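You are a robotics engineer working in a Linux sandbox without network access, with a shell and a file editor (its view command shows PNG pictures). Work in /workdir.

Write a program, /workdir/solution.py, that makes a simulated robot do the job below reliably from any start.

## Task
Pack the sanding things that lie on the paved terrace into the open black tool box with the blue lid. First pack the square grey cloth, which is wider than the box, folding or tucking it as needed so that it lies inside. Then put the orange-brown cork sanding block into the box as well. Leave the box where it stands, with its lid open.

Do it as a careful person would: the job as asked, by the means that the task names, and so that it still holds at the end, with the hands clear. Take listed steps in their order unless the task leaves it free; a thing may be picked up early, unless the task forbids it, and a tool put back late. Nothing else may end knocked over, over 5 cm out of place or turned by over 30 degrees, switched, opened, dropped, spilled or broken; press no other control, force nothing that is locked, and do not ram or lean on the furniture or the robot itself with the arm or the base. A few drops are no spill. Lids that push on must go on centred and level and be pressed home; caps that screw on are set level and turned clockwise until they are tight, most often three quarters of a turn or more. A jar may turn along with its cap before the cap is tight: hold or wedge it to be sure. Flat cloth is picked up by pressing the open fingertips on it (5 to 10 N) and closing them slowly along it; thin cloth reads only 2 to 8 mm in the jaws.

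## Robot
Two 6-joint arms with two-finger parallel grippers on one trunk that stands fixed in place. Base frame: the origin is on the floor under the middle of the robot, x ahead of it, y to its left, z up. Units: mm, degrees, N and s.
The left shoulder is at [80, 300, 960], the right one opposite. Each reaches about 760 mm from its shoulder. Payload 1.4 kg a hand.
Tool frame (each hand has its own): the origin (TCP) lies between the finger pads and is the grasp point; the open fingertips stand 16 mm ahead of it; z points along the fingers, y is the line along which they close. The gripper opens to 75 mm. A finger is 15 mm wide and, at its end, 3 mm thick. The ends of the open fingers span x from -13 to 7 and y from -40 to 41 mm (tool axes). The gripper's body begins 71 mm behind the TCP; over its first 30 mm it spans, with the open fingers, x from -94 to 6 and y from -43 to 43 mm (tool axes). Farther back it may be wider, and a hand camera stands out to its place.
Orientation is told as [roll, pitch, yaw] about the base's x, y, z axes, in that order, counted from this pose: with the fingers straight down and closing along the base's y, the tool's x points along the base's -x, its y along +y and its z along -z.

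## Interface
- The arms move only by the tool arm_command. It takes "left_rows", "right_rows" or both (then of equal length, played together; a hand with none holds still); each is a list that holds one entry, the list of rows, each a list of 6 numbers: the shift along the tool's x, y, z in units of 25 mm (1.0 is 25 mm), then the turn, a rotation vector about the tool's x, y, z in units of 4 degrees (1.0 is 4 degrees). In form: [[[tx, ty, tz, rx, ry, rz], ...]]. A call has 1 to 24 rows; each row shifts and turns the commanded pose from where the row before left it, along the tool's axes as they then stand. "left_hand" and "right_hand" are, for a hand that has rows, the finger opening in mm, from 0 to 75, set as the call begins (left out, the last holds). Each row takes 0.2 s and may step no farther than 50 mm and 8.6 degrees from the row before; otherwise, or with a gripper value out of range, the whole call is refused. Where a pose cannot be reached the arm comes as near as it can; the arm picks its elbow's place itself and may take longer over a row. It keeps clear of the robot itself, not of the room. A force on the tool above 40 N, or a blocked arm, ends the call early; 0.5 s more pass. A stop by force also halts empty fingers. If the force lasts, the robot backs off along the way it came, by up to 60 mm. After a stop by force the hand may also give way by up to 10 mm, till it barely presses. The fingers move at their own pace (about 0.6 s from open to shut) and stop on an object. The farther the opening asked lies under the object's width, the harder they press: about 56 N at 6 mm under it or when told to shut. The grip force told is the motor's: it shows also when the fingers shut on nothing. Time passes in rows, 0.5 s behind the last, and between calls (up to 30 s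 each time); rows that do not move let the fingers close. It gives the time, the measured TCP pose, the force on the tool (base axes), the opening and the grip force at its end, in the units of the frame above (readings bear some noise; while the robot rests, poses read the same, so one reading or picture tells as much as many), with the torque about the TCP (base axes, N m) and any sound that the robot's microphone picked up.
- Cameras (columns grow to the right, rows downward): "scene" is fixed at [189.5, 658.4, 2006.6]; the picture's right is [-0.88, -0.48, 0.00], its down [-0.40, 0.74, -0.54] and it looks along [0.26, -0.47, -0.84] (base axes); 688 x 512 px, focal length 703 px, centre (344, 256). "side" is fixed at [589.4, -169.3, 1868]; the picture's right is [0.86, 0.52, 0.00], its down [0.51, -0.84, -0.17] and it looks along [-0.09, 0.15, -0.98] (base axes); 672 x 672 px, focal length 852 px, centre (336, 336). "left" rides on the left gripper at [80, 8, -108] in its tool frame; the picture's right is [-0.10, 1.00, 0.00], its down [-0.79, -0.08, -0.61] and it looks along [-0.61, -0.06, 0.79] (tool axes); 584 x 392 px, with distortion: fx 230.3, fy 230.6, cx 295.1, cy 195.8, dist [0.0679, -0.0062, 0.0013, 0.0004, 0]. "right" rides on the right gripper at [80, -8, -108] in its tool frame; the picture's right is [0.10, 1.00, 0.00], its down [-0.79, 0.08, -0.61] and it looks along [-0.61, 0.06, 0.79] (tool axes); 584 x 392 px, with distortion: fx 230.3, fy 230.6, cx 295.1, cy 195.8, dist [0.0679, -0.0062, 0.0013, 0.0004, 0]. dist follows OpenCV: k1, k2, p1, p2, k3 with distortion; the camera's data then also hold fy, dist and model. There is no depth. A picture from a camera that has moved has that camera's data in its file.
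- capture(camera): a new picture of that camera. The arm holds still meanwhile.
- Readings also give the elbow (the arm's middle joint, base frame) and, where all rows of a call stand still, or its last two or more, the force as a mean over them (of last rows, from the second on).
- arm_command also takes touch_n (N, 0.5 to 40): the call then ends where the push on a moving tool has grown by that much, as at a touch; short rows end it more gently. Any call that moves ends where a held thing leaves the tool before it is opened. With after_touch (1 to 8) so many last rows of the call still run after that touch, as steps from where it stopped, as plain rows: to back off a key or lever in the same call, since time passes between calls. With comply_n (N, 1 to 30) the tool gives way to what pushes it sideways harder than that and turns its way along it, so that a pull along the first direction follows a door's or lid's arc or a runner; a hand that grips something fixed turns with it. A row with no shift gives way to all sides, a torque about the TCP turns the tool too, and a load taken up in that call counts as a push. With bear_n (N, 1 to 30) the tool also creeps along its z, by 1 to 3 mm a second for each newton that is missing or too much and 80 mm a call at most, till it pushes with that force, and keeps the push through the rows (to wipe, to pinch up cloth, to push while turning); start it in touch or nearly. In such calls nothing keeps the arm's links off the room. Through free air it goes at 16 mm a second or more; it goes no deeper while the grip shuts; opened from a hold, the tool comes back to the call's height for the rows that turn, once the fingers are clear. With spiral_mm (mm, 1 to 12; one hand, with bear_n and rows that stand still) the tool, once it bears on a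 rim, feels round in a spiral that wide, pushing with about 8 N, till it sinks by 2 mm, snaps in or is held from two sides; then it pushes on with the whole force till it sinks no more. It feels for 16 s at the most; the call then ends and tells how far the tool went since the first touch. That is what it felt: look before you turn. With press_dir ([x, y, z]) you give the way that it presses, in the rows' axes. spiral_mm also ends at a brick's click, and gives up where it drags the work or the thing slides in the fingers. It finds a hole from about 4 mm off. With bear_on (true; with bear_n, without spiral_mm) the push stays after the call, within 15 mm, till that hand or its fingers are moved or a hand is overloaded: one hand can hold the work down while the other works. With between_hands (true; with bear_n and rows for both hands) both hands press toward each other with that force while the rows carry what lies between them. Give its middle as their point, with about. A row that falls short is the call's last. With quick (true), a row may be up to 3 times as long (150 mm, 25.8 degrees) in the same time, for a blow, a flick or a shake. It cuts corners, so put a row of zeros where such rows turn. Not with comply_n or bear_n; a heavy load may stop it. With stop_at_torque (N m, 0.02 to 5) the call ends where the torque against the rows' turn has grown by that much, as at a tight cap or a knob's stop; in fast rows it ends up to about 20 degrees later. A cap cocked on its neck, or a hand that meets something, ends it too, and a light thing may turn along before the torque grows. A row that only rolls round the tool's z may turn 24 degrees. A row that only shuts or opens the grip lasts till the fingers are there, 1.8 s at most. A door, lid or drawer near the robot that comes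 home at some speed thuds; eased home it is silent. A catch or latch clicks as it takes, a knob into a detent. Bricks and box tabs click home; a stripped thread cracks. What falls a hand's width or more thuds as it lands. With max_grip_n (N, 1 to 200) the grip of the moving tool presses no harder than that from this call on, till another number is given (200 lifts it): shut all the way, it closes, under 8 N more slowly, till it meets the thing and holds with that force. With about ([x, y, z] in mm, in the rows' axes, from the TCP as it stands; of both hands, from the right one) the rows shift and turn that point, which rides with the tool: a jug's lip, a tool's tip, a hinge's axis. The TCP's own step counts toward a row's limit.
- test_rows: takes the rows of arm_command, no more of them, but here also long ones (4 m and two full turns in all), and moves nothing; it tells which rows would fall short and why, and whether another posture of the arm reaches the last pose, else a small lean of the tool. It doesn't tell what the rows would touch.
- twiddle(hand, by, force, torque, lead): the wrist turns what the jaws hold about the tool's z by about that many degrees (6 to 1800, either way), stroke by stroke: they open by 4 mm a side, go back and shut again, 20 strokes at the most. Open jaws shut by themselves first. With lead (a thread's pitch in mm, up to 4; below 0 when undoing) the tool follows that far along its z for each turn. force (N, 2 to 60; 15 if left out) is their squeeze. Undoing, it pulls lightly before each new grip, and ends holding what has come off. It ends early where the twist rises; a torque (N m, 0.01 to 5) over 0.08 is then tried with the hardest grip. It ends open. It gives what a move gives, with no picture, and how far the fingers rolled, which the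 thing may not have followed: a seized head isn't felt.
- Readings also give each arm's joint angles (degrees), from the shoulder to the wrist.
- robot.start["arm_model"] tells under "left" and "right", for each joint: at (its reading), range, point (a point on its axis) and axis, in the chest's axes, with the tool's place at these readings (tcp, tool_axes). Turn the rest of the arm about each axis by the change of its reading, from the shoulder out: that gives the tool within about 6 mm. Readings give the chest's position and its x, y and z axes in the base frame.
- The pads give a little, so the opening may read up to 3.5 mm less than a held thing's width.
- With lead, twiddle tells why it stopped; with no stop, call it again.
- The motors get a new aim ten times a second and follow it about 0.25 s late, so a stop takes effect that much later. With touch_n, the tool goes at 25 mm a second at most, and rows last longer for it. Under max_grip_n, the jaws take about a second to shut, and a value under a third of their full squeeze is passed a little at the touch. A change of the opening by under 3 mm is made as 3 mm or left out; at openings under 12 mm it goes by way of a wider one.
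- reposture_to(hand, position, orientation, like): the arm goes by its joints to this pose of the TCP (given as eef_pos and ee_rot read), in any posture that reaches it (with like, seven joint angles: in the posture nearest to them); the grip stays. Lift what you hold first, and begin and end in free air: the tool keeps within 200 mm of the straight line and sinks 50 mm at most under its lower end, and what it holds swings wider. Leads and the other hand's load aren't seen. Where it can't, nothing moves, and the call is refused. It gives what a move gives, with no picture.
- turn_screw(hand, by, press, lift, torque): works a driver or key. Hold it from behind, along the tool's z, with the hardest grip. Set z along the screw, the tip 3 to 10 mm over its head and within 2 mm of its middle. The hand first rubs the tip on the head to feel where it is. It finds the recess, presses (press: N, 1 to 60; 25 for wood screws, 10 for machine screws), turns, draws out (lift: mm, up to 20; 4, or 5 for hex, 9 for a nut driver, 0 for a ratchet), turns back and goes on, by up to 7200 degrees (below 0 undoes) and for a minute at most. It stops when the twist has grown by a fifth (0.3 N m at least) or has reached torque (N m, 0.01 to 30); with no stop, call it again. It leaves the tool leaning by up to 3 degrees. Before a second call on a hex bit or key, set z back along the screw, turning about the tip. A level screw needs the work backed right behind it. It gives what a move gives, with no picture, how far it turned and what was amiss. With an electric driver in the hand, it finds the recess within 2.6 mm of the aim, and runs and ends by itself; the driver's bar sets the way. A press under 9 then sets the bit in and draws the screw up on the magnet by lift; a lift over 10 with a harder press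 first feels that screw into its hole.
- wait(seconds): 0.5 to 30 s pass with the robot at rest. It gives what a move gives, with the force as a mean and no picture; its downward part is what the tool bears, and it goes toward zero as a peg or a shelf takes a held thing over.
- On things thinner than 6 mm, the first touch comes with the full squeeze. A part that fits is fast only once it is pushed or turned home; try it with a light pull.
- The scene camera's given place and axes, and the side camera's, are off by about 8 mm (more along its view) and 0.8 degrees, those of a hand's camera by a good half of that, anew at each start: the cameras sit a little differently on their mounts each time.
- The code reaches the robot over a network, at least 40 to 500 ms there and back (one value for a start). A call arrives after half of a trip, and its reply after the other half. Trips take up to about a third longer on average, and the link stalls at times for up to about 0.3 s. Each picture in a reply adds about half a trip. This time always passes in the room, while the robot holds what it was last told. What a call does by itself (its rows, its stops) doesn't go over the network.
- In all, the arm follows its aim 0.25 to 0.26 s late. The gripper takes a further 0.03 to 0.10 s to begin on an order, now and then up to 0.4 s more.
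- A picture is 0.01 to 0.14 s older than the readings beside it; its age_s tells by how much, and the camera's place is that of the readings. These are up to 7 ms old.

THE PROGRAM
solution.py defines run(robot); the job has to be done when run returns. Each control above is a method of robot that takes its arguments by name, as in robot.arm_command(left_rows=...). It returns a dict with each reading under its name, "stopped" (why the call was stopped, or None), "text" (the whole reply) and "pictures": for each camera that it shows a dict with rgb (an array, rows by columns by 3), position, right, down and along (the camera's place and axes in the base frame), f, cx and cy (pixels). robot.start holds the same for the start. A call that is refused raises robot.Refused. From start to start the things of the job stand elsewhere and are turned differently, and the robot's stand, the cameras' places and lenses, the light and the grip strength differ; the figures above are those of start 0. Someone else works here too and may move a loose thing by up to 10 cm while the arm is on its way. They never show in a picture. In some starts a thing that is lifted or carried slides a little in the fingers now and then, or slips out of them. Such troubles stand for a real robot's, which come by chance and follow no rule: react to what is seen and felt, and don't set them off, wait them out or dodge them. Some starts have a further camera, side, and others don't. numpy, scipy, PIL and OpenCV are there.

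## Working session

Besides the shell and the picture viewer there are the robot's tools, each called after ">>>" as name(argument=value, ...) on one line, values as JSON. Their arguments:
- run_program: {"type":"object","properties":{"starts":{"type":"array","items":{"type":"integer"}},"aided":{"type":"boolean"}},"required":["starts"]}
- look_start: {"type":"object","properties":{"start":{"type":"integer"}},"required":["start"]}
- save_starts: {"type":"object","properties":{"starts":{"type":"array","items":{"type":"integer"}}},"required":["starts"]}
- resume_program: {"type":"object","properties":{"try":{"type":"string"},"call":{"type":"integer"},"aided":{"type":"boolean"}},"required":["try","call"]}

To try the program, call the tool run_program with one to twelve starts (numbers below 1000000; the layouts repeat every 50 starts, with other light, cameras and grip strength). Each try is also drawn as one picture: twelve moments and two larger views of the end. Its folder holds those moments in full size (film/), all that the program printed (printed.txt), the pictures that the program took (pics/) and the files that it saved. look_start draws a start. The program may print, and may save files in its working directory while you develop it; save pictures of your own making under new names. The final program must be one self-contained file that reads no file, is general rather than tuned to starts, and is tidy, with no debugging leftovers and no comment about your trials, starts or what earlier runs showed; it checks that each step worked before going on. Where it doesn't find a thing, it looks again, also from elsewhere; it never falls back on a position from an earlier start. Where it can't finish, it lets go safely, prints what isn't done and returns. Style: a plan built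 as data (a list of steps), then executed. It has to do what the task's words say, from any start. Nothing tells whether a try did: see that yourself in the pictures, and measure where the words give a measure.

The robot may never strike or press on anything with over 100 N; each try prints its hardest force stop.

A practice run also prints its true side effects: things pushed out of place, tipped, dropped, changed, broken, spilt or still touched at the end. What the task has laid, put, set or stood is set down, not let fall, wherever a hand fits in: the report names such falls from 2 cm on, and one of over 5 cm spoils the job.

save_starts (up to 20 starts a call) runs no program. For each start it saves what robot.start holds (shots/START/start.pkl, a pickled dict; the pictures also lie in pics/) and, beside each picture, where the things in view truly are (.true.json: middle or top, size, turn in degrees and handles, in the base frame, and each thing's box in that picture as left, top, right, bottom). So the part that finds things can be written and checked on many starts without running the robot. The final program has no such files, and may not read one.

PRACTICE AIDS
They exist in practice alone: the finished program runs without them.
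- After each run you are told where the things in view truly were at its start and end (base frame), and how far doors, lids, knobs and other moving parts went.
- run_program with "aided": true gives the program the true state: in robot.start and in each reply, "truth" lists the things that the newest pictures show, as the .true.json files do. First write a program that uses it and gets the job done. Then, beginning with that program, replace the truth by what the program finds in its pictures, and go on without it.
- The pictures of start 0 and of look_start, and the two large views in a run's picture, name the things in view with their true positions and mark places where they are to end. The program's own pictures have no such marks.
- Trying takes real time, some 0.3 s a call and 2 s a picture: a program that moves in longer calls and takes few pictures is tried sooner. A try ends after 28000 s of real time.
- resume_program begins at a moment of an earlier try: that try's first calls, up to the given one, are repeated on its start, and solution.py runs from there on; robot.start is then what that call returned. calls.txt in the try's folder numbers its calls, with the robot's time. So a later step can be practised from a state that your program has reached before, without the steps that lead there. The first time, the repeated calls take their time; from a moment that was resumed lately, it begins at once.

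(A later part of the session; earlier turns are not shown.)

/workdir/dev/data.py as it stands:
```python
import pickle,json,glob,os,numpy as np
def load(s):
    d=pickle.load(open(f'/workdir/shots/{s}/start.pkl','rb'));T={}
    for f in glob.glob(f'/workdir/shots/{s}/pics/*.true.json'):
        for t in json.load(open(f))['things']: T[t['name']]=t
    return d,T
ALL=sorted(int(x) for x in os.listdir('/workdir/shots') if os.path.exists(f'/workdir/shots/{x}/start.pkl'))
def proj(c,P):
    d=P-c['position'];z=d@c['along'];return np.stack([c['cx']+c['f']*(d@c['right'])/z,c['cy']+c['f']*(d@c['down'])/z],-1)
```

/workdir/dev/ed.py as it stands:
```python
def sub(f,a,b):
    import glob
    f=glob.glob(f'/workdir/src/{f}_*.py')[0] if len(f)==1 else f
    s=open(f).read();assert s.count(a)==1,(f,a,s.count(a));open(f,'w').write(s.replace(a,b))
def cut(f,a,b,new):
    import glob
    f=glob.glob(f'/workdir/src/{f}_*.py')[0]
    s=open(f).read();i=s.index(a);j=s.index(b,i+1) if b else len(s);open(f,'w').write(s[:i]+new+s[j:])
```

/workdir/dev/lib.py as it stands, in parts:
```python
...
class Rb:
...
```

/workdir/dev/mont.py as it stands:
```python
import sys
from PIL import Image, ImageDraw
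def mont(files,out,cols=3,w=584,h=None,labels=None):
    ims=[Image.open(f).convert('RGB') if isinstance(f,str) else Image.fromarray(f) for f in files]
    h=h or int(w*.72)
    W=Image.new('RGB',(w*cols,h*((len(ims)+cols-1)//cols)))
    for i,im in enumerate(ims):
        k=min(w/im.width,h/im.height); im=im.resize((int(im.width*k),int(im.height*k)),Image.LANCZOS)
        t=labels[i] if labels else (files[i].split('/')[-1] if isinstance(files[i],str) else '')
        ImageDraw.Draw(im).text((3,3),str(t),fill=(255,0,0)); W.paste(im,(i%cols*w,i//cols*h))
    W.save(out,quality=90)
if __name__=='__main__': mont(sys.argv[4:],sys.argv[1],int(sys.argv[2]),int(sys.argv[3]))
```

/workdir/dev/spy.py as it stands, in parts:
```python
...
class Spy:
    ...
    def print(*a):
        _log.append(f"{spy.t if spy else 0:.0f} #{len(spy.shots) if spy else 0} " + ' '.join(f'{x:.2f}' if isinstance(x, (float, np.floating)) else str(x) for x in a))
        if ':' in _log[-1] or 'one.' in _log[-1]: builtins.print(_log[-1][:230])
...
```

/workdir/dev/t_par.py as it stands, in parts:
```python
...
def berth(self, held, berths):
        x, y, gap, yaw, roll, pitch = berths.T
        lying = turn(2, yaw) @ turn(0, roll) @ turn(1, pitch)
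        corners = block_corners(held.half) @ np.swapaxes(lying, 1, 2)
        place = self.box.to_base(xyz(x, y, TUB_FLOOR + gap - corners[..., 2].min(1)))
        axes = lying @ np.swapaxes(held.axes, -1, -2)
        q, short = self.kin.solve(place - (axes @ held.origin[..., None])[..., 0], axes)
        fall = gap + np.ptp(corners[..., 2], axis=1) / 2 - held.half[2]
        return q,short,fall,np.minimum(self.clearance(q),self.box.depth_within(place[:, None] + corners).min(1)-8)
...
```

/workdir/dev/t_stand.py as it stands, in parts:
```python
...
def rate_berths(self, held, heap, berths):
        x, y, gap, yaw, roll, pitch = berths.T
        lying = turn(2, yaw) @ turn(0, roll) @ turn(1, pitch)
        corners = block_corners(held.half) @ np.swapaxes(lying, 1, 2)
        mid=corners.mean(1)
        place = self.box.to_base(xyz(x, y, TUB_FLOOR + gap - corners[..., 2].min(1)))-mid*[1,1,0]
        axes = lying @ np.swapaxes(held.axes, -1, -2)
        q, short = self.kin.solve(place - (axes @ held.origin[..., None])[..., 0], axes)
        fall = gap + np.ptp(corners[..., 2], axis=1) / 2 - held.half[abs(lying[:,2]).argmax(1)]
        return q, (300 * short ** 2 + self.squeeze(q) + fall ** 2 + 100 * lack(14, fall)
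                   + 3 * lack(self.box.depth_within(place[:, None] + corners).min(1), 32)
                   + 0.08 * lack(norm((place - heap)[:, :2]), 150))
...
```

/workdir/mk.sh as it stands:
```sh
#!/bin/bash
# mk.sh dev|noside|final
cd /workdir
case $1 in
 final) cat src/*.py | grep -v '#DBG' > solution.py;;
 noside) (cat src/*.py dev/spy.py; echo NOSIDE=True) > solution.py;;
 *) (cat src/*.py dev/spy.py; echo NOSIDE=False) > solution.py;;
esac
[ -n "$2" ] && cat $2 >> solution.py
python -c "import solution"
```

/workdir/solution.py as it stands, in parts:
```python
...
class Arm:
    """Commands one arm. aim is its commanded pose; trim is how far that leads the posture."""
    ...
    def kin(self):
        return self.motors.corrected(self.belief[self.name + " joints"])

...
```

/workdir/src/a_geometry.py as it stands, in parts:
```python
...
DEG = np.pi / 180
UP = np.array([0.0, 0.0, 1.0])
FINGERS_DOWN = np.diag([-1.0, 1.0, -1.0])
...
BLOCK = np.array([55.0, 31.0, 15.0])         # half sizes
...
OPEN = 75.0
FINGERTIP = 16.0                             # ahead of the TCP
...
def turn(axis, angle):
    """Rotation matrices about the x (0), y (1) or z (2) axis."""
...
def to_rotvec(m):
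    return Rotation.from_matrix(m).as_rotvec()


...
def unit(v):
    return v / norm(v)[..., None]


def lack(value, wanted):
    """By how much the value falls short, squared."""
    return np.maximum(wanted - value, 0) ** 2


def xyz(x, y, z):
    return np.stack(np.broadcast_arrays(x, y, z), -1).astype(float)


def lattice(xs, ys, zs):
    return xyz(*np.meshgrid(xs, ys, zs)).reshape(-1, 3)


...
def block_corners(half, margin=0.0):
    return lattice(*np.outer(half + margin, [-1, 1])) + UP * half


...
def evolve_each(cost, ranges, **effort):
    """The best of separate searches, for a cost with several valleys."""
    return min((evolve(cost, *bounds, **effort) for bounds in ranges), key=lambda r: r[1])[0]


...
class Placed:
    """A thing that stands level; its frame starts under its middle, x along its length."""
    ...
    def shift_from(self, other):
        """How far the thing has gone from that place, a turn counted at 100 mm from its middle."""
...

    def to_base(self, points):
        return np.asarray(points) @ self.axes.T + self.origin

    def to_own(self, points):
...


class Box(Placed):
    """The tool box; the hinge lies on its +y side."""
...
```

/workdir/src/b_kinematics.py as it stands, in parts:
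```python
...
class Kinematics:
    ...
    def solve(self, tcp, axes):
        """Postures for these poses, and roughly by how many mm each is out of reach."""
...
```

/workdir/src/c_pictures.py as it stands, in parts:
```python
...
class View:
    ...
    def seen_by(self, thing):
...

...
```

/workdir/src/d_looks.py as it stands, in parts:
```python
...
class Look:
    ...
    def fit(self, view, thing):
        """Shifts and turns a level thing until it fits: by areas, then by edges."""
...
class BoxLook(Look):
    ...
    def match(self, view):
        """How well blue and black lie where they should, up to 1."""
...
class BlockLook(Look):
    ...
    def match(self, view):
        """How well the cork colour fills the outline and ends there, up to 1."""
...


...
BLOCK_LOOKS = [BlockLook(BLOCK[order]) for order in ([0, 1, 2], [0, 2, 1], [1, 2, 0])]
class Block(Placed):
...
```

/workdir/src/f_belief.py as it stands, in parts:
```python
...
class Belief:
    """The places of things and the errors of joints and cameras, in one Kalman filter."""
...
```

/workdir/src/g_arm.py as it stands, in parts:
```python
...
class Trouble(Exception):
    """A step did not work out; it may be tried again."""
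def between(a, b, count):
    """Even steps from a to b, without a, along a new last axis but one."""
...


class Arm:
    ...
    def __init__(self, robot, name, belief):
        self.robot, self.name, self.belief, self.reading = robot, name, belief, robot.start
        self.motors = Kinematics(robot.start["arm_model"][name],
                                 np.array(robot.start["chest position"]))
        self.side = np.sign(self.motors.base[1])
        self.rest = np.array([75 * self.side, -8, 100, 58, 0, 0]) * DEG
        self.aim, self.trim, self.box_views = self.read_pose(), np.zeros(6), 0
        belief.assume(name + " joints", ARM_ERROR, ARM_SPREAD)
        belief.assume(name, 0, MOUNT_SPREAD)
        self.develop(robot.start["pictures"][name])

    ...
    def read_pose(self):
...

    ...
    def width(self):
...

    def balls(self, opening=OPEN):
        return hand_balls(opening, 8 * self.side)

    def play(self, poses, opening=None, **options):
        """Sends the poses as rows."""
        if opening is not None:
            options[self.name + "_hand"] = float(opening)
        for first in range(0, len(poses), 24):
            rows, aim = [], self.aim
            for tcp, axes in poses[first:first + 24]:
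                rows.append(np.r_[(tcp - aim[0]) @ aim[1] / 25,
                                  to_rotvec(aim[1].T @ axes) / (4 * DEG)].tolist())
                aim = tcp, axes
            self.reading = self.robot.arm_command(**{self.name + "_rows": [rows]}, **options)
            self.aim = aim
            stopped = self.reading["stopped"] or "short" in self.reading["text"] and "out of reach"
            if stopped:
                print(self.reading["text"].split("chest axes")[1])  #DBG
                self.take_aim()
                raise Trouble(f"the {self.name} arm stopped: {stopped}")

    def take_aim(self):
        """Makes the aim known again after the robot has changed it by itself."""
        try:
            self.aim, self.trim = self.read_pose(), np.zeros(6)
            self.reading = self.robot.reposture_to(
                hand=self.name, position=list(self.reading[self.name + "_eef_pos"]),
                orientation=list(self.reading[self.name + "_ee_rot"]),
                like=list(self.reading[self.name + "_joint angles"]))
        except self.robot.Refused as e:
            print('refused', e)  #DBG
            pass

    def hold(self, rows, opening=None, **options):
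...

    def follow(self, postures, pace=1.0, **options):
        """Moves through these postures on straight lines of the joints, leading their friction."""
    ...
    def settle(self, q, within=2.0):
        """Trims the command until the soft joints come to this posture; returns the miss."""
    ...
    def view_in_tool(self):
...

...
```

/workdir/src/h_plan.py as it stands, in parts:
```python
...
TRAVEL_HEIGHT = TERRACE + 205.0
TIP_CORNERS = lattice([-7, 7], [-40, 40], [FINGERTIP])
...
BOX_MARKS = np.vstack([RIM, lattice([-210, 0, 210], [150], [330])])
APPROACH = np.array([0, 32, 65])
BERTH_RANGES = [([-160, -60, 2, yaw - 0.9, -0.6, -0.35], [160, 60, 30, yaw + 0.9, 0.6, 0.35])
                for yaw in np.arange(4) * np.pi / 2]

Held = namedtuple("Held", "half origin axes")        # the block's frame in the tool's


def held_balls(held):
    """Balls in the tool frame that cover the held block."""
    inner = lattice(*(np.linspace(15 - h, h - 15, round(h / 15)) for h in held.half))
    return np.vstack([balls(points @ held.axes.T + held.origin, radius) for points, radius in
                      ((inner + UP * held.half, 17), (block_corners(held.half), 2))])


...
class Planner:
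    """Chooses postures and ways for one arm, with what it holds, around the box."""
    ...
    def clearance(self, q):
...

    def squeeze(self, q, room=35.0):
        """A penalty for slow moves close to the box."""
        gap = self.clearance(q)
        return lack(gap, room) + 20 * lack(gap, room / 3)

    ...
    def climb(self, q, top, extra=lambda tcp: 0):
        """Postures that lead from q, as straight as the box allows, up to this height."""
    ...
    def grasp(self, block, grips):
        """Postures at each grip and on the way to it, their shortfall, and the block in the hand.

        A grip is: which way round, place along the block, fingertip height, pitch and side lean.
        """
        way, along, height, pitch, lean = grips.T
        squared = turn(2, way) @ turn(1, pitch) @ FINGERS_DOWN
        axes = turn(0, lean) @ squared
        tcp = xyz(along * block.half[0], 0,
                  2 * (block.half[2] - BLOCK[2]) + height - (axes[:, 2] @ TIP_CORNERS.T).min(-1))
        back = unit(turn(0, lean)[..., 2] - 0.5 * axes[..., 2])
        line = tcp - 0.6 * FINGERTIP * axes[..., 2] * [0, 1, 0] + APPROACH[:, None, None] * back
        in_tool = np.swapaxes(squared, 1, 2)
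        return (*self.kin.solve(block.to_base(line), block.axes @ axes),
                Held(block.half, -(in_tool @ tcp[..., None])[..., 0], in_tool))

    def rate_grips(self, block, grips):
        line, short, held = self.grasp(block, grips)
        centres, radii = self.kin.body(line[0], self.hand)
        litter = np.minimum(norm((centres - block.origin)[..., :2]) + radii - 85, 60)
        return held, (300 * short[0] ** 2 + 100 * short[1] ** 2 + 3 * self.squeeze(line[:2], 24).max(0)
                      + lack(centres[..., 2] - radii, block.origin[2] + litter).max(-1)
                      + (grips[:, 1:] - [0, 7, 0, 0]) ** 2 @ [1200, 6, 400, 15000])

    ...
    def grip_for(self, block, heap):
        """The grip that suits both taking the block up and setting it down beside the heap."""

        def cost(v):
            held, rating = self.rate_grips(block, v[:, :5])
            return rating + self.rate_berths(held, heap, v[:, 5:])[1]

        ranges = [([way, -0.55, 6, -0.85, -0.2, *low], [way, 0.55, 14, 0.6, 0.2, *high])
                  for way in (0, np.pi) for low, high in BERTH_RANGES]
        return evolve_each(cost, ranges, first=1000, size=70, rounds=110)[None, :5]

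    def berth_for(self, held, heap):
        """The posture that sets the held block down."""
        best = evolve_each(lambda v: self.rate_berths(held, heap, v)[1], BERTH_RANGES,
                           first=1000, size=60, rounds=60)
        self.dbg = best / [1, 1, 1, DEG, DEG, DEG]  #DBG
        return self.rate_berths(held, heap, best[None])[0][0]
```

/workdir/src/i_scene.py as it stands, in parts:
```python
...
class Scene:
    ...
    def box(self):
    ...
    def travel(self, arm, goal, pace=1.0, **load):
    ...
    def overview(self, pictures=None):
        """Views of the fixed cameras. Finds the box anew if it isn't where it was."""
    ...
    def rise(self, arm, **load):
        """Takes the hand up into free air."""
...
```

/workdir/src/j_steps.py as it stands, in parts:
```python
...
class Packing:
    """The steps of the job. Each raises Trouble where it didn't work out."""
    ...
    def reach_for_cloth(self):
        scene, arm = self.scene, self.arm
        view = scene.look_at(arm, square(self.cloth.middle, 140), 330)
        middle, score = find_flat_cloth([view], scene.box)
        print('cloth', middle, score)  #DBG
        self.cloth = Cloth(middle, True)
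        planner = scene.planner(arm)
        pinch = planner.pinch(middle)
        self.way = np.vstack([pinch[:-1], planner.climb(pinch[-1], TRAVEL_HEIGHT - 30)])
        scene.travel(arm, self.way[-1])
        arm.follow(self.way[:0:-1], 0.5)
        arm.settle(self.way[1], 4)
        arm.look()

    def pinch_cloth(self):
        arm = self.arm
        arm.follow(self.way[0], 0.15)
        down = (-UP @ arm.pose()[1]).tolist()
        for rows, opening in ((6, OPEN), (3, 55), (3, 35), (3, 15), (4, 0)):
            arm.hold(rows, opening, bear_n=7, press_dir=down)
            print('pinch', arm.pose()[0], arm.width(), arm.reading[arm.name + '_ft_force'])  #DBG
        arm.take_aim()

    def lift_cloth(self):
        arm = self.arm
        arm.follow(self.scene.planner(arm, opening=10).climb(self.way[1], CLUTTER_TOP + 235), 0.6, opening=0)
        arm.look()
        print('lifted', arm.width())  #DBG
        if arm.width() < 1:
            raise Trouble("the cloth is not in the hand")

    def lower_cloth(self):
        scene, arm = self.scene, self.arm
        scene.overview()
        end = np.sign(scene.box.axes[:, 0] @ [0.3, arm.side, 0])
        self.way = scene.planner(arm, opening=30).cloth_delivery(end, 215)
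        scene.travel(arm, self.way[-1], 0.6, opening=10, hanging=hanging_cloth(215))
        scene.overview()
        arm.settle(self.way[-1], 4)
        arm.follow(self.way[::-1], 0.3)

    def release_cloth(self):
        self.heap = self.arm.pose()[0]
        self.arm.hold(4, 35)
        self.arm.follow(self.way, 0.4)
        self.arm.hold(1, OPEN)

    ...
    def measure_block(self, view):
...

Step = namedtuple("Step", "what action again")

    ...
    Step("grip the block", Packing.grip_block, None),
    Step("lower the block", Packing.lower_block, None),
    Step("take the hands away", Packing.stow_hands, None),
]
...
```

```bash
cd /workdir/dev; cat > /tmp/e.py <<'E'
from ed import *
sub('h','''BERTH_RANGES = [([-160, -60, 2, yaw - 0.9, -0.6, -0.35], [160, 60, 30, yaw + 0.9, 0.6, 0.35])
                for yaw in np.arange(4) * np.pi / 2]

Held = namedtuple("Held", "half origin axes")        # the block's frame in the tool's


def held_balls(held):
    """Balls in the tool frame that cover the held block."""
    inner = lattice(*(np.linspace(15 - h, h - 15, round(h / 15)) for h in held.half))
    return np.vstack([balls(points @ held.axes.T + held.origin, radius) for points, radius in
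                      ((inner + UP * held.half, 17), (block_corners(held.half), 2))])
''','''BERTH_RANGES = [([-160, -60, 1, yaw - 0.9, -0.5, -0.95], [160, 60, 40, yaw + 0.9, 0.5, 0.95])
                for yaw in np.arange(4) * np.pi / 2]


class Held(namedtuple("Held", "half origin axes")):
    """The block's frame in the tool's. Between the pads it can slide (x, z) and pivot."""

    def pose(self):
        return np.zeros(3)

    def at(self, slip):
        pivot = turn(1, slip[2])
        return Held(self.half, pivot @ self.origin + [slip[0], 0, slip[1]], pivot @ self.axes)

    def balls(self):
        inner = lattice(*(np.linspace(15 - h, h - 15, round(h / 15)) for h in self.half))
        return np.vstack([balls(points @ self.axes.T + self.origin, radius) for points, radius in
                          ((inner + UP * self.half, 17), (block_corners(self.half), 2))])
''')
sub('h','return lack(gap, room) + 20 * lack(gap, room / 3)','return lack(gap, room) + 20 * lack(gap, 12) + 1000 * lack(gap, 5)')
cut('h','        way, along, height, pitch, lean = grips.T','    def rate_grips','''        way, along, height, pitch, lean = grips.T
        squared = turn(2, way) @ turn(1, pitch) @ FINGERS_DOWN
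        axes = turn(0, lean) @ squared
        lowest = (axes[..., 2, :] @ TIP_CORNERS.T).min(-1)
        tcp = xyz(along * block.half[0], 0, 2 * (block.half[2] - BLOCK[2]) + height - lowest)
        back = np.multiply.outer(APPROACH, unit(turn(0, lean)[..., 2] - 0.5 * axes[..., 2]))
        line = tcp - 0.6 * FINGERTIP * axes[..., 2] * [0, 1, 0] + back
        in_tool = np.swapaxes(squared, -1, -2)
        return (*self.kin.solve(block.to_base(line), block.axes @ axes),
                Held(block.half, -(in_tool @ tcp[..., None])[..., 0], in_tool))

''')
sub('h','''        return q, (300 * short ** 2 + self.squeeze(q) + fall ** 2 + 100 * lack(14, fall)
''','''        return q, (300 * short ** 2 + self.squeeze(q) + 8 * gap ** 2 + fall ** 2 / 2 + 300 * lack(40, fall)
''')
sub('h','return evolve_each(cost, ranges, first=1000, size=70, rounds=110)[None, :5]','return evolve_each(cost, ranges, first=1500, size=80, rounds=130)[:5]')
sub('h','first=1000, size=60, rounds=60)\n        self.dbg','first=1500, size=70, rounds=80)\n        self.dbg')
sub('g','''        self.aim, self.trim, self.box_views = self.read_pose(), np.zeros(6), 0
''','''        self.aim, self.trim = self.read_pose(), np.zeros(6)
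        self.opening, self.box_views = OPEN, 0
''')
sub('g','''            options[self.name + "_hand"] = float(opening)
''','''            self.opening = options[self.name + "_hand"] = float(opening)
''')
sub('g','''    def balls(self, opening=OPEN):''','''    def holds(self):
        return self.width() > self.opening + 1.5

    def balls(self, opening=OPEN):''')
cut('j','        planner = scene.planner(arm)\n        self.grip, self.drop','Step = namedtuple','''        planner = scene.planner(arm)
        self.grip = planner.grip_for(self.block, self.heap)
        print('plan', self.grip / [DEG, 1 / 55, 1, DEG, DEG], planner.clearance(planner.grasp(self.block, self.grip)[0]))  #DBG
        self.way = planner.climb(planner.grasp(self.block, self.grip)[0][1], TRAVEL_HEIGHT)
        scene.travel(arm, self.way[-1])
        arm.follow(self.way[:0:-1], 0.5)

    def grip_block(self):
        scene, arm = self.scene, self.arm
        for level, pace in ((1, 0.3), (1, 0.3), (0, 0.2)):
            if self.measure_block(arm.look()) > 20:
                raise Trouble("the sanding block has been moved")
            line, _, self.held = scene.planner(arm).grasp(self.block, self.grip)
            arm.follow(line[level], pace)
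            miss = arm.settle(line[level])
            print('  tcp', self.block.to_own(arm.pose()[0]), miss)  #DBG
        arm.hold(4, 2 * self.block.half[1] - 12)
        print('  grip', arm.width())  #DBG

    def lift_block(self):
        self.scene.rise(self.arm, held=self.held.balls())
        if not self.arm.holds():
            raise Trouble("the sanding block is not in the hand")

    def measure_hold(self):
        """Looks how the block sits between the fingers; returns how far it has slid."""
        self.arm.look()
        look, view, before = self.block.look, self.arm.view_in_tool(), self.held
        self.held = max(before, look.fit(view, before), key=lambda h: look.match(view.seen_by(h)))
        print('  hold', look.match(view.seen_by(before)), look.match(view.seen_by(self.held)), self.held.origin - before.origin, to_rotvec(self.held.axes @ before.axes.T) / DEG)  #DBG
        return Placed.shift_from(self.held, before)

    def lower_block(self):
        scene, arm = self.scene, self.arm
        scene.overview()
        self.measure_hold()
        for _ in range(3):
            planner = scene.planner(arm, opening=68, held=self.held.balls())
            self.way = planner.climb(planner.berth_for(self.held, self.heap), TRAVEL_HEIGHT)
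            print('  berth', planner.dbg, planner.clearance(self.way))  #DBG
            scene.travel(arm, self.way[-1], 0.6, held=self.held.balls())
            if self.measure_hold() < 8:
                break
        arm.settle(self.way[-1], 3)
        arm.follow(self.way[::-1], 0.25)
        print('  down', arm.pose()[0] - arm.kin.pose(self.way[0])[0], arm.reading[arm.name + '_ft_force'])  #DBG
        arm.settle(self.way[0], 3)
        print('  down', arm.pose()[0] - arm.kin.pose(self.way[0])[0], arm.reading[arm.name + '_ft_force'])  #DBG
        arm.look()  #DBG
        arm.hold(3, 2 * self.block.half[1] + 7)
        arm.follow(self.way, 0.3)
        arm.hold(1, OPEN)


''')
sub('j','''    Step("lower the block", Packing.lower_block, None),
''','''    Step("lift the block", Packing.lift_block, None),
    Step("lower the block", Packing.lower_block, None),
    Step("check the cloth", Packing.check_cloth, None),
''')
sub('h','APPROACH = np.array([0, 32, 65])','APPROACH = np.array([0, 32])')
sub('h','self.squeeze(line[:2], 24)','self.squeeze(line, 24)')
sub('j','''        arm.follow(self.way[:0:-1], 0.5)
        arm.settle(self.way[1], 4)
        arm.look()
''','''        arm.follow(self.way[:1:-1], 0.5)
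        arm.look()
        arm.follow(self.way[1], 0.4)
        arm.settle(self.way[1], 4)
''')
E
PYTHONPATH=. python /tmp/e.py; cat > t_plan.py <<'E'
from lib import *
I=lambda v:np.round(v).astype(int)
for s in [int(a) for a in sys.argv[1:]] or ALL:
    d,T=load(s);b=T['tool box'];box=Box(*b['centre'][:2],b['yaw']*DEG);r=Rb();r.start=d;Bf=Belief();R=Arm(r,'right',Bf)
    k=T['sanding block'];blk=Block(*k['centre'][:2],k['yaw']*DEG,800,BLOCK_LOOKS[0]);heap=box.origin+[0,100,0];fine=lambda p:between(p[:-1],p[1:],10);t=time.time()
    P=Planner(R,box);g=P.grip_for(blk,heap);pk,sh,H=P.grasp(blk,g);Q=Planner(R,box,68,H.balls());q=Q.berth_for(H,heap);path=Q.climb(q,TRAVEL_HEIGHT)
    print(s,f"grip {I(g[1:]/[1/55,1,DEG,DEG])} at {I(Q.dbg)} pick {P.clearance(pk).min():.0f} place {Q.clearance(q):.0f} {I(Q.clearance(fine(path)).min(1))} sh {I(sh)} q {I(q/DEG)} t {time.time()-t:.1f}",flush=True)
E
export OMP_NUM_THREADS=1; (python t_plan.py 0 2 5 7 8 9 11 13 > /tmp/p1.txt 2>&1 &  python t_plan.py 15 24 29 30 31 33 37 47 > /tmp/p2.txt 2>&1; wait); cat /tmp/p1.txt /tmp/p2.txt; cd ..; ./mk.sh
```

```text
0 grip [0 7 1 1] at [ 55  30   1 270  25   0] pick 24 place 34 [34 34 34 50] sh [0 0] q [  23   73   25   58   -8 -111] t 4.0
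2 grip [ 30  14 -24 -11] at [-126   24    5   95  -14  -51] pick 32 place -0 [ 0 17] sh [0 0] q [ -1  62  37  69  28 -83] t 3.8
5 grip [ -7   7 -34 -10] at [ 97  16   1 279   6   0] pick 23 place 32 [32 34 31 36] sh [0 0] q [  28   52   62   72  -34 -113] t 3.1
7 grip [ 16  10 -31   9] at [-97 -22   1  86  -7 -34] pick 18 place 7 [ 7 15 30] sh [0 0] q [-1 60 51 55 65 83] t 3.1
8 grip [ 0  8 -7  2] at [-107  -21    1   85    0  -31] pick 23 place 15 [15 29 37] sh [0 0] q [17 68 28 67 34 63] t 3.3
9 grip [ -3   9 -15   2] at [-107  -16    1   85   -2  -24] pick 93 place 12 [12 27 37] sh [0 0] q [15 70 25 65 36 65] t 3.3
11 grip [-30  11  -2  -3] at [-113   25    1  272    1   54] pick 42 place 10 [10 26 36] sh [0 0] q [ 4 46 68 62 56 87] t 3.1
13 grip [  1   9 -11   2] at [-107  -13    1  268    0   28] pick 56 place 13 [14 30 38] sh [0 0] q [14 49 64 52 37 70] t 3.2
15 grip [28  9  2  2] at [-113   19    1  103    0  -54] pick 46 place 11 [13 28 40] sh [0 0] q [19 49 62 60 52 80] t 3.2
24 grip [-30  14  10  11] at [-134   32   26  296    9   19] pick 32 place -3 [-6 16] sh [0 0] q [ 10  59  43  76  30 -72] t 3.2
29 grip [ -1   9 -13   2] at [-107   -7    1   92    0  -27] pick 48 place 12 [12 29 38] sh [0 0] q [15 46 72 51 39 73] t 3.1
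30 grip [ 8  8 -3  3] at [-106  -18    1   87    0  -37] pick 22 place 17 [18 32 37] sh [0 0] q [15 52 57 54 38 67] t 3.1
31 grip [-4  7 19  0] at [-41 -11   1 270   1  13] pick 44 place 14 [14 20 26 31] sh [0 0] q [  20   58   61   48   29 -113] t 3.2
33 grip [ 10   9 -22   3] at [-109  -37    1  263    9   13] pick 24 place 12 [12 25 36] sh [0 0] q [16 71 25 59 29 64] t 3.3
37 grip [ 11  10 -27  -7] at [-110   21    1  268   -6    9] pick 21 place 11 [11 29 39] sh [0 0] q [12 44 75 56 36 73] t 3.3
47 grip [  8   9 -16   1] at [-106  -16    1   89    0  -32] pick 58 place 11 [10 25 36] sh [0 0] q [12 60 46 59 46 71] t 3.3
```

```bash
cd /workdir/dev; cat > /tmp/e.py <<'E'
from ed import *
cut('h','BERTH_RANGES = ','class Held','''BERTH_RANGES = [([-160, -60, 1, yaw - 0.9, -0.5, -0.4], [160, 60, 40, yaw + 0.9, 0.5, 0.4])
                for yaw in np.arange(4) * np.pi / 2]
BERTH_RANGES += [([-140, -40, 1, yaw - 0.2, -0.2, tip - 0.3], [140, 40, 20, yaw + 0.2, 0.2, tip + 0.3])
                 for yaw in (0, np.pi) for tip in (-0.7, 0.7)]


''')
sub('h','lying = turn(2, yaw) @','lying = turn(2, self.box.yaw + yaw) @')
E
PYTHONPATH=. python /tmp/e.py; export OMP_NUM_THREADS=1; (python t_plan.py 2 7 11 13 > /tmp/p1.txt 2>&1 &  python t_plan.py 15 24 31 47 > /tmp/p2.txt 2>&1; wait); cat /tmp/p1.txt /tmp/p2.txt; cd ..; ./mk.sh
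```

```text
2 grip [ 30  14 -28  11] at [-119   28    3   -2  -11  -57] pick 30 place -1 [-1 14] sh [0 0] q [ -1  67  27  77  30 -83] t 6.3
7 grip [ 18  10 -30   9] at [-97  -4   1   0  -2 -35] pick 18 place 7 [ 7 15 30] sh [0 0] q [-1 60 51 60 65 83] t 5.6
11 grip [-30  10  -2  -4] at [-113   26    1  179    1   54] pick 42 place 10 [10 26 36] sh [0 0] q [ 4 46 68 62 56 87] t 5.6
13 grip [ -1   9 -11  -2] at [-107  -12    1    0    0  -28] pick 86 place 13 [14 30 38] sh [0 0] q [14 49 64 52 37 70] t 5.6
15 grip [27  9  5  2] at [-114   19    1    0    0  -56] pick 51 place 12 [12 28 39] sh [0 0] q [19 49 61 61 51 80] t 6.4
24 grip [30 12 -8 10] at [-110   28    2   -1   -1  -52] pick 23 place 7 [ 8 31] sh [0 0] q [10 57 48 71 60 88] t 5.6
31 grip [-2  8 18  1] at [-38 -10   1 187   1  14] pick 44 place 14 [14 20 26 31] sh [0 0] q [  20   57   61   48   29 -113] t 5.7
47 grip [  8   9 -16  -1] at [-106  -17    1    0    0  -32] pick 53 place 11 [10 25 36] sh [0 0] q [12 60 46 59 46 71] t 5.7
```

>>> run_program(starts=[24,11,7,5,8,26], aided=true)

```text
start 24: the program ran to its end; ended at 201 s after 93 calls; force stops 0; side effects: sanding block was dropped, not set down; sanding block was let fall 8 cm into its place; picture: runs/009_start24/film.png
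truly, at the start (base frame, mm): rag middle [559.0, 389.0, 803.0], its own corners [[697.0, 524.0, 803.0], [433.0, 528.0, 804.0], [426.0, 261.0, 803.0], [690.0, 258.0, 804.0]], 100% lying open; tool box middle [542.0, 29.0, 861.0], turned 100.0 degrees; sanding block middle [595.0, -263.0, 815.0], turned -60.0 degrees; tool box lid middle [370.0, -1.0, 1017.0], turned to 105.0 degrees (shut 0.0, open 105.0); wood chip middle [728.0, 254.0, 801.0], turned 10.0 degrees; brown screw box left flap middle [748.0, 414.0, 910.0], turned to 6.0 degrees (shut 0.0, open 110.0); short batten middle [763.0, -353.0, 827.0], turned 0.0 degrees; pointed picket middle [719.0, -516.0, 809.0], turned -90.0 degrees; brown screw box lock tab middle [803.0, 363.0, 912.0], turned to 22.0 degrees (shut -89.0, open 110.0); brown screw box middle [813.0, 392.0, 854.0], turned -18.0 degrees; wood chip middle [827.0, 303.0, 801.0], turned -40.0 degrees
truly, at the end (base frame, mm): rag middle [538.0, 123.0, 831.0], its own corners [[621.0, 108.0, 809.0], [577.0, 131.0, 809.0], [469.0, 130.0, 807.0], [462.0, 76.0, 809.0]], 34% lying open; tool box middle [542.0, 29.0, 861.0], turned 100.0 degrees; sanding block middle [521.0, -94.0, 819.0], turned -71.0 degrees
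truly, parts that move: tool box lid turns from 0 (shut) to 105 (open) degrees: 105 at the start, 105 to 105 on the way, 105 at the end; brown screw box left flap turns from 0 (shut) to 110 (open) degrees: 6 at the start, 6 to 6 on the way, 6 at the end; brown screw box lock tab turns from -89 (shut) to 110 (open) degrees: 22 at the start, 22 to 22 on the way, 22 at the end; brown screw box lid turns from 0 (shut) to 170 (open) degrees: 177.2 at the start, 177.2 to 177.2 on the way, 177.2 at the end; brown screw box right flap turns from 0 (shut) to 110 (open) degrees: 14 at the start, 14 to 14 on the way, 14 at the end; tape hook slides from 0 (shut) to 56 (open) mm: 56 at the start, 56 to 56 on the way, 56 at the end; outer tape length slides from 0 (shut) to 56 (open) mm: 56 at the start, 56 to 56 on the way, 56 at the end

start 11: the program ran to its end; ended at 202 s after 89 calls; force stops 0; side effects: none; picture: runs/009_start11/film.png
truly, at the start (base frame, mm): rag middle [509.0, 339.0, 803.0], its own corners [[647.0, 474.0, 803.0], [383.0, 478.0, 804.0], [376.0, 211.0, 803.0], [640.0, 208.0, 804.0]], 100% lying open; tool box middle [541.0, -38.0, 861.0], turned 93.0 degrees; sanding block middle [451.0, -423.0, 815.0], turned -100.0 degrees; started screw middle [670.0, -403.0, 845.0], turned -90.0 degrees; short batten middle [713.0, -403.0, 827.0], turned 0.0 degrees; started screw middle [758.0, -403.0, 845.0], turned -90.0 degrees; brown screw box left flap middle [698.0, 364.0, 910.0], turned to 6.0 degrees (shut 0.0, open 110.0); pointed picket middle [669.0, -566.0, 809.0], turned -90.0 degrees; tool box lid middle [367.0, -47.0, 1017.0], turned to 105.0 degrees (shut 0.0, open 105.0); brown screw box lock tab middle [753.0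, 313.0, 912.0], turned to 22.0 degrees (shut -89.0, open 110.0); pointed picket middle [758.0, -566.0, 809.0], turned -90.0 degrees; brown screw box middle [763.0, 342.0, 854.0], turned -18.0 degrees; wood chip middle [669.0, 567.0, 801.0], turned 25.0 degrees; wood chip middle [777.0, 253.0, 801.0], turned -40.0 degrees; brown screw box lid middle [788.0, 420.0, 913.0], turned to 177.2 degrees (shut 0.0, open 170.0); brown screw box right flap middle [828.0, 320.0, 912.0], turned to 14.0 degrees (shut 0.0, open 110.0)
truly, at the end (base frame, mm): rag middle [540.0, 58.0, 832.0], its own corners [[590.0, -46.0, 811.0], [570.0, 65.0, 807.0], [509.0, 71.0, 807.0], [498.0, 20.0, 807.0]], 28% lying open; tool box middle [541.0, -38.0, 861.0], turned 93.0 degrees; sanding block middle [527.0, -159.0, 819.0], turned 92.0 degrees
truly, parts that move: brown screw box left flap turns from 0 (shut) to 110 (open) degrees: 6 at the start, 6 to 6 on the way, 6 at the end; tool box lid turns from 0 (shut) to 105 (open) degrees: 105 at the start, 105 to 105 on the way, 105 at the end; brown screw box lock tab turns from -89 (shut) to 110 (open) degrees: 22 at the start, 22 to 22 on the way, 22 at the end; brown screw box lid turns from 0 (shut) to 170 (open) degrees: 177.2 at the start, 177.2 to 177.2 on the way, 177.2 at the end; brown screw box right flap turns from 0 (shut) to 110 (open) degrees: 14 at the start, 14 to 14 on the way, 14 at the end; tape hook slides from 0 (shut) to 56 (open) mm: 56 at the start, 56 to 56 on the way, 56 at the end; outer tape length slides from 0 (shut) to 56 (open) mm: 56 at the start, 56 to 56 on the way, 56 at the end; middle tape length slides from 0 (shut) to 56 (open) mm: 56 at the start, 56 to 56 on the way, 56 at the end

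start 7: the program ran to its end; ended at 62 s after 33 calls; force stops 0; side effects: rag is still touched; picture: runs/009_start7/film.png
truly, at the start (base frame, mm): rag middle [559.0, 339.0, 803.0], its own corners [[697.0, 474.0, 803.0], [433.0, 478.0, 804.0], [426.0, 211.0, 803.0], [690.0, 208.0, 804.0]], 100% lying open; tool box middle [588.0, -75.0, 861.0], turned 86.0 degrees; sanding block middle [495.0, -345.0, 815.0], turned 14.0 degrees; wood chip middle [728.0, 204.0, 801.0], turned 10.0 degrees; brown screw box left flap middle [748.0, 364.0, 910.0], turned to 6.0 degrees (shut 0.0, open 110.0); tool box lid middle [414.0, -62.0, 1017.0], turned to 105.0 degrees (shut 0.0, open 105.0); pointed picket middle [719.0, -566.0, 809.0], turned -90.0 degrees; short batten middle [763.0, -403.0, 827.0], turned 0.0 degrees; brown screw box lock tab middle [803.0, 313.0, 912.0], turned to 22.0 degrees (shut -89.0, open 110.0); brown screw box middle [813.0, 342.0, 854.0], turned -18.0 degrees
truly, at the end (base frame, mm): rag middle [561.0, 338.0, 806.0], its own corners [[682.0, 470.0, 803.0], [459.0, 471.0, 804.0], [447.0, 213.0, 803.0], [670.0, 212.0, 804.0]], 84% lying open; tool box middle [588.0, -75.0, 861.0], turned 86.0 degrees; sanding block middle [495.0, -345.0, 815.0], turned 14.0 degrees; brown screw box left flap middle [748.0, 364.0, 910.0], turned to 6.0 degrees (shut 0.0, open 110.0); wood chip middle [728.0, 204.0, 801.0], turned 10.0 degrees; brown screw box middle [813.0, 342.0, 854.0], turned -18.0 degrees; brown screw box lock tab middle [803.0, 313.0, 912.0], turned to 22.0 degrees (shut -89.0, open 110.0); wood chip middle [719.0, 567.0, 801.0], turned 25.0 degrees; wood chip middle [827.0, 253.0, 801.0], turned -40.0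 degrees; brown screw box lid middle [838.0, 420.0, 913.0], turned to 177.2 degrees (shut 0.0, open 170.0); brown screw box right flap middle [878.0, 320.0, 912.0], turned to 14.0 degrees (shut 0.0, open 110.0); tape hook middle [726.0, 654.0, 820.0], slid to 56.0 (shut 0.0, open 56.0); outer tape length middle [785.0, 650.0, 821.0], slid to 56.0 (shut 0.0, open 56.0); middle tape length middle [841.0, 646.0, 822.0], slid to 56.0 (shut 0.0, open 56.0)
truly, parts that move: brown screw box left flap turns from 0 (shut) to 110 (open) degrees: 6 at the start, 6 to 6 on the way, 6 at the end; tool box lid turns from 0 (shut) to 105 (open) degrees: 105 at the start, 105 to 105 on the way, 105 at the end; brown screw box lock tab turns from -89 (shut) to 110 (open) degrees: 22 at the start, 22 to 22 on the way, 22 at the end; brown screw box right flap turns from 0 (shut) to 110 (open) degrees: 14 at the start, 14 to 14 on the way, 14 at the end; brown screw box lid turns from 0 (shut) to 170 (open) degrees: 177.2 at the start, 177.2 to 177.2 on the way, 177.2 at the end; tape hook slides from 0 (shut) to 56 (open) mm: 56 at the start, 56 to 56 on the way, 56 at the end; outer tape length slides from 0 (shut) to 56 (open) mm: 56 at the start, 56 to 56 on the way, 56 at the end; middle tape length slides from 0 (shut) to 56 (open) mm: 56 at the start, 56 to 56 on the way, 56 at the end
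61 #9 : [[1.0, 0.0, 0.0], [0.0, 1.0, 0.0], [0.0, 0.0, 1.0]]
stopped in row 2 (left hand): the held thing left the tool; the commanded pose is now the measured one
62 #9 pinch the cloth: the left arm stopped: stopped in row 2 (left hand): the held thing left the tool; the commanded pose is now the measured one

start 5: the program ran to its end; ended at 164 s after 67 calls; force stops 0; side effects: none; picture: runs/009_start5/film.png
truly, at the start (base frame, mm): rag middle [559.0, 339.0, 803.0], its own corners [[697.0, 474.0, 803.0], [433.0, 478.0, 804.0], [426.0, 211.0, 803.0], [690.0, 208.0, 804.0]], 100% lying open; tool box middle [505.0, -42.0, 861.0], turned -99.0 degrees; sanding block middle [624.0, -333.0, 815.0], turned 81.0 degrees; started screw middle [720.0, -403.0, 845.0], turned -90.0 degrees; brown screw box left flap middle [748.0, 364.0, 910.0], turned to 6.0 degrees (shut 0.0, open 110.0); short batten middle [763.0, -403.0, 827.0], turned 0.0 degrees; tool box lid middle [678.0, -69.0, 1017.0], turned to 105.0 degrees (shut 0.0, open 105.0); brown screw box lock tab middle [803.0, 313.0, 912.0], turned to 22.0 degrees (shut -89.0, open 110.0); pointed picket middle [719.0, -566.0, 809.0], turned -90.0 degrees; brown screw box middle [813.0, 342.0, 854.0], turned -18.0 degrees; started screw middle [808.0, -403.0, 845.0], turned -90.0 degrees; wood chip middle [719.0, 567.0, 801.0], turned 25.0 degrees; wood chip middle [827.0, 253.0, 801.0], turned -40.0 degrees
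truly, at the end (base frame, mm): rag middle [518.0, 56.0, 830.0], its own corners [[575.0, -30.0, 807.0], [604.0, 130.0, 808.0], [444.0, 80.0, 807.0], [456.0, 32.0, 808.0]], 30% lying open; tool box middle [505.0, -42.0, 861.0], turned -99.0 degrees; sanding block middle [571.0, -321.0, 815.0], turned 77.0 degrees; started screw middle [720.0, -403.0, 845.0], turned -90.0 degrees; short batten middle [763.0, -403.0, 827.0], turned 0.0 degrees; started screw middle [808.0, -403.0, 845.0], turned -90.0 degrees; pointed picket middle [719.0, -566.0, 809.0], turned -90.0 degrees; pointed picket middle [808.0, -566.0, 809.0], turned -90.0 degrees; tool box lid middle [678.0, -69.0, 1017.0], turned to 105.0 degrees (shut 0.0, open 105.0); short batten middle [909.0, -521.0, 809.0], turned -88.0 degrees
truly, parts that move: brown screw box left flap turns from 0 (shut) to 110 (open) degrees: 6 at the start, 6 to 6 on the way, 6 at the end; tool box lid turns from 0 (shut) to 105 (open) degrees: 105 at the start, 105 to 105 on the way, 105 at the end; brown screw box lock tab turns from -89 (shut) to 110 (open) degrees: 22 at the start, 22 to 22 on the way, 22 at the end; brown screw box lid turns from 0 (shut) to 170 (open) degrees: 177.2 at the start, 177.2 to 177.2 on the way, 177.2 at the end; brown screw box right flap turns from 0 (shut) to 110 (open) degrees: 14 at the start, 14 to 14 on the way, 14 at the end; tape hook slides from 0 (shut) to 56 (open) mm: 56 at the start, 56 to 56 on the way, 56 at the end; outer tape length slides from 0 (shut) to 56 (open) mm: 56 at the start, 56 to 56 on the way, 56 at the end; middle tape length slides from 0 (shut) to 56 (open) mm: 56 at the start, 56 to 56 on the way, 56 at the end
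163 #23 grip the block: the sanding block has been moved

start 8: the program ran to its end; ended at 184 s after 67 calls; force stops 0; side effects: none; picture: runs/009_start8/film.png
truly, at the start (base frame, mm): rag middle [609.0, 439.0, 803.0], its own corners [[747.0, 574.0, 803.0], [483.0, 578.0, 804.0], [476.0, 311.0, 803.0], [740.0, 308.0, 804.0]], 100% lying open; tool box middle [571.0, 44.0, 861.0], turned 85.0 degrees; sanding block middle [549.0, -260.0, 815.0], turned -51.0 degrees; tool box lid middle [397.0, 59.0, 1017.0], turned to 105.0 degrees (shut 0.0, open 105.0); pointed picket middle [769.0, -466.0, 809.0], turned -90.0 degrees; short batten middle [813.0, -303.0, 827.0], turned 0.0 degrees
truly, at the end (base frame, mm): rag middle [569.0, 141.0, 830.0], its own corners [[546.0, 73.0, 807.0], [602.0, 102.0, 809.0], [535.0, 187.0, 808.0], [507.0, 144.0, 807.0]], 26% lying open; tool box middle [571.0, 44.0, 861.0], turned 85.0 degrees; sanding block middle [549.0, -260.0, 815.0], turned -51.0 degrees; short batten middle [813.0, -303.0, 827.0], turned 0.0 degrees; pointed picket middle [769.0, -466.0, 809.0], turned -90.0 degrees; tool box lid middle [397.0, 59.0, 1017.0], turned to 105.0 degrees (shut 0.0, open 105.0); pointed picket middle [858.0, -466.0, 809.0], turned -90.0 degrees
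truly, parts that move: tool box lid turns from 0 (shut) to 105 (open) degrees: 105 at the start, 105 to 105 on the way, 105 at the end; brown screw box left flap turns from 0 (shut) to 110 (open) degrees: 6 at the start, 6 to 6 on the way, 6 at the end; brown screw box lock tab turns from -89 (shut) to 110 (open) degrees: 22 at the start, 22 to 22 on the way, 22 at the end; brown screw box lid turns from 0 (shut) to 170 (open) degrees: 177.2 at the start, 177.2 to 177.2 on the way, 177.2 at the end; brown screw box right flap turns from 0 (shut) to 110 (open) degrees: 14 at the start, 14 to 14 on the way, 14 at the end; tape hook slides from 0 (shut) to 56 (open) mm: 56 at the start, 56 to 56 on the way, 56 at the end; outer tape length slides from 0 (shut) to 56 (open) mm: 56 at the start, 56 to 56 on the way, 56 at the end
184 #22 grip the block: the sanding block is no longer where it was

start 26: the program ran to its end; ended at 151 s after 60 calls; force stops 0; side effects: none; picture: runs/009_start26/film.png
truly, at the start (base frame, mm): rag middle [609.0, 389.0, 803.0], its own corners [[747.0, 524.0, 803.0], [483.0, 528.0, 804.0], [476.0, 261.0, 803.0], [740.0, 258.0, 804.0]], 100% lying open; tool box middle [604.0, -111.0, 861.0], turned 0.0 degrees; sanding block middle [506.0, -346.0, 815.0], turned -180.0 degrees; tool box lid middle [604.0, 64.0, 1017.0], turned to 105.0 degrees (shut 0.0, open 105.0); brown screw box left flap middle [798.0, 414.0, 910.0], turned to 6.0 degrees (shut 0.0, open 110.0); short batten middle [813.0, -353.0, 827.0], turned 0.0 degrees; pointed picket middle [769.0, -516.0, 809.0], turned -90.0 degrees
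truly, at the end (base frame, mm): rag middle [616.0, -111.0, 829.0], its own corners [[565.0, -51.0, 807.0], [608.0, -58.0, 807.0], [600.0, -135.0, 807.0], [711.0, -109.0, 808.0]], 27% lying open; tool box middle [604.0, -111.0, 861.0], turned 0.0 degrees; sanding block middle [506.0, -346.0, 815.0], turned -180.0 degrees; started screw middle [770.0, -353.0, 845.0], turned -90.0 degrees; pointed picket middle [769.0, -516.0, 809.0], turned -90.0 degrees; short batten middle [813.0, -353.0, 827.0], turned 0.0 degrees; started screw middle [858.0, -353.0, 845.0], turned -90.0 degrees; pointed picket middle [858.0, -516.0, 809.0], turned -90.0 degrees
truly, parts that move: tool box lid turns from 0 (shut) to 105 (open) degrees: 105 at the start, 105 to 105 on the way, 105 at the end; brown screw box left flap turns from 0 (shut) to 110 (open) degrees: 6 at the start, 6 to 6 on the way, 6 at the end; brown screw box lock tab turns from -89 (shut) to 110 (open) degrees: 22 at the start, 22 to 22 on the way, 22 at the end; brown screw box lid turns from 0 (shut) to 170 (open) degrees: 177.2 at the start, 177.2 to 177.2 on the way, 177.2 at the end; brown screw box right flap turns from 0 (shut) to 110 (open) degrees: 14 at the start, 14 to 14 on the way, 14 at the end; tape hook slides from 0 (shut) to 56 (open) mm: 56 at the start, 56 to 56 on the way, 56 at the end
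150 #22 reach for the block: the sanding block is no longer where it was
```

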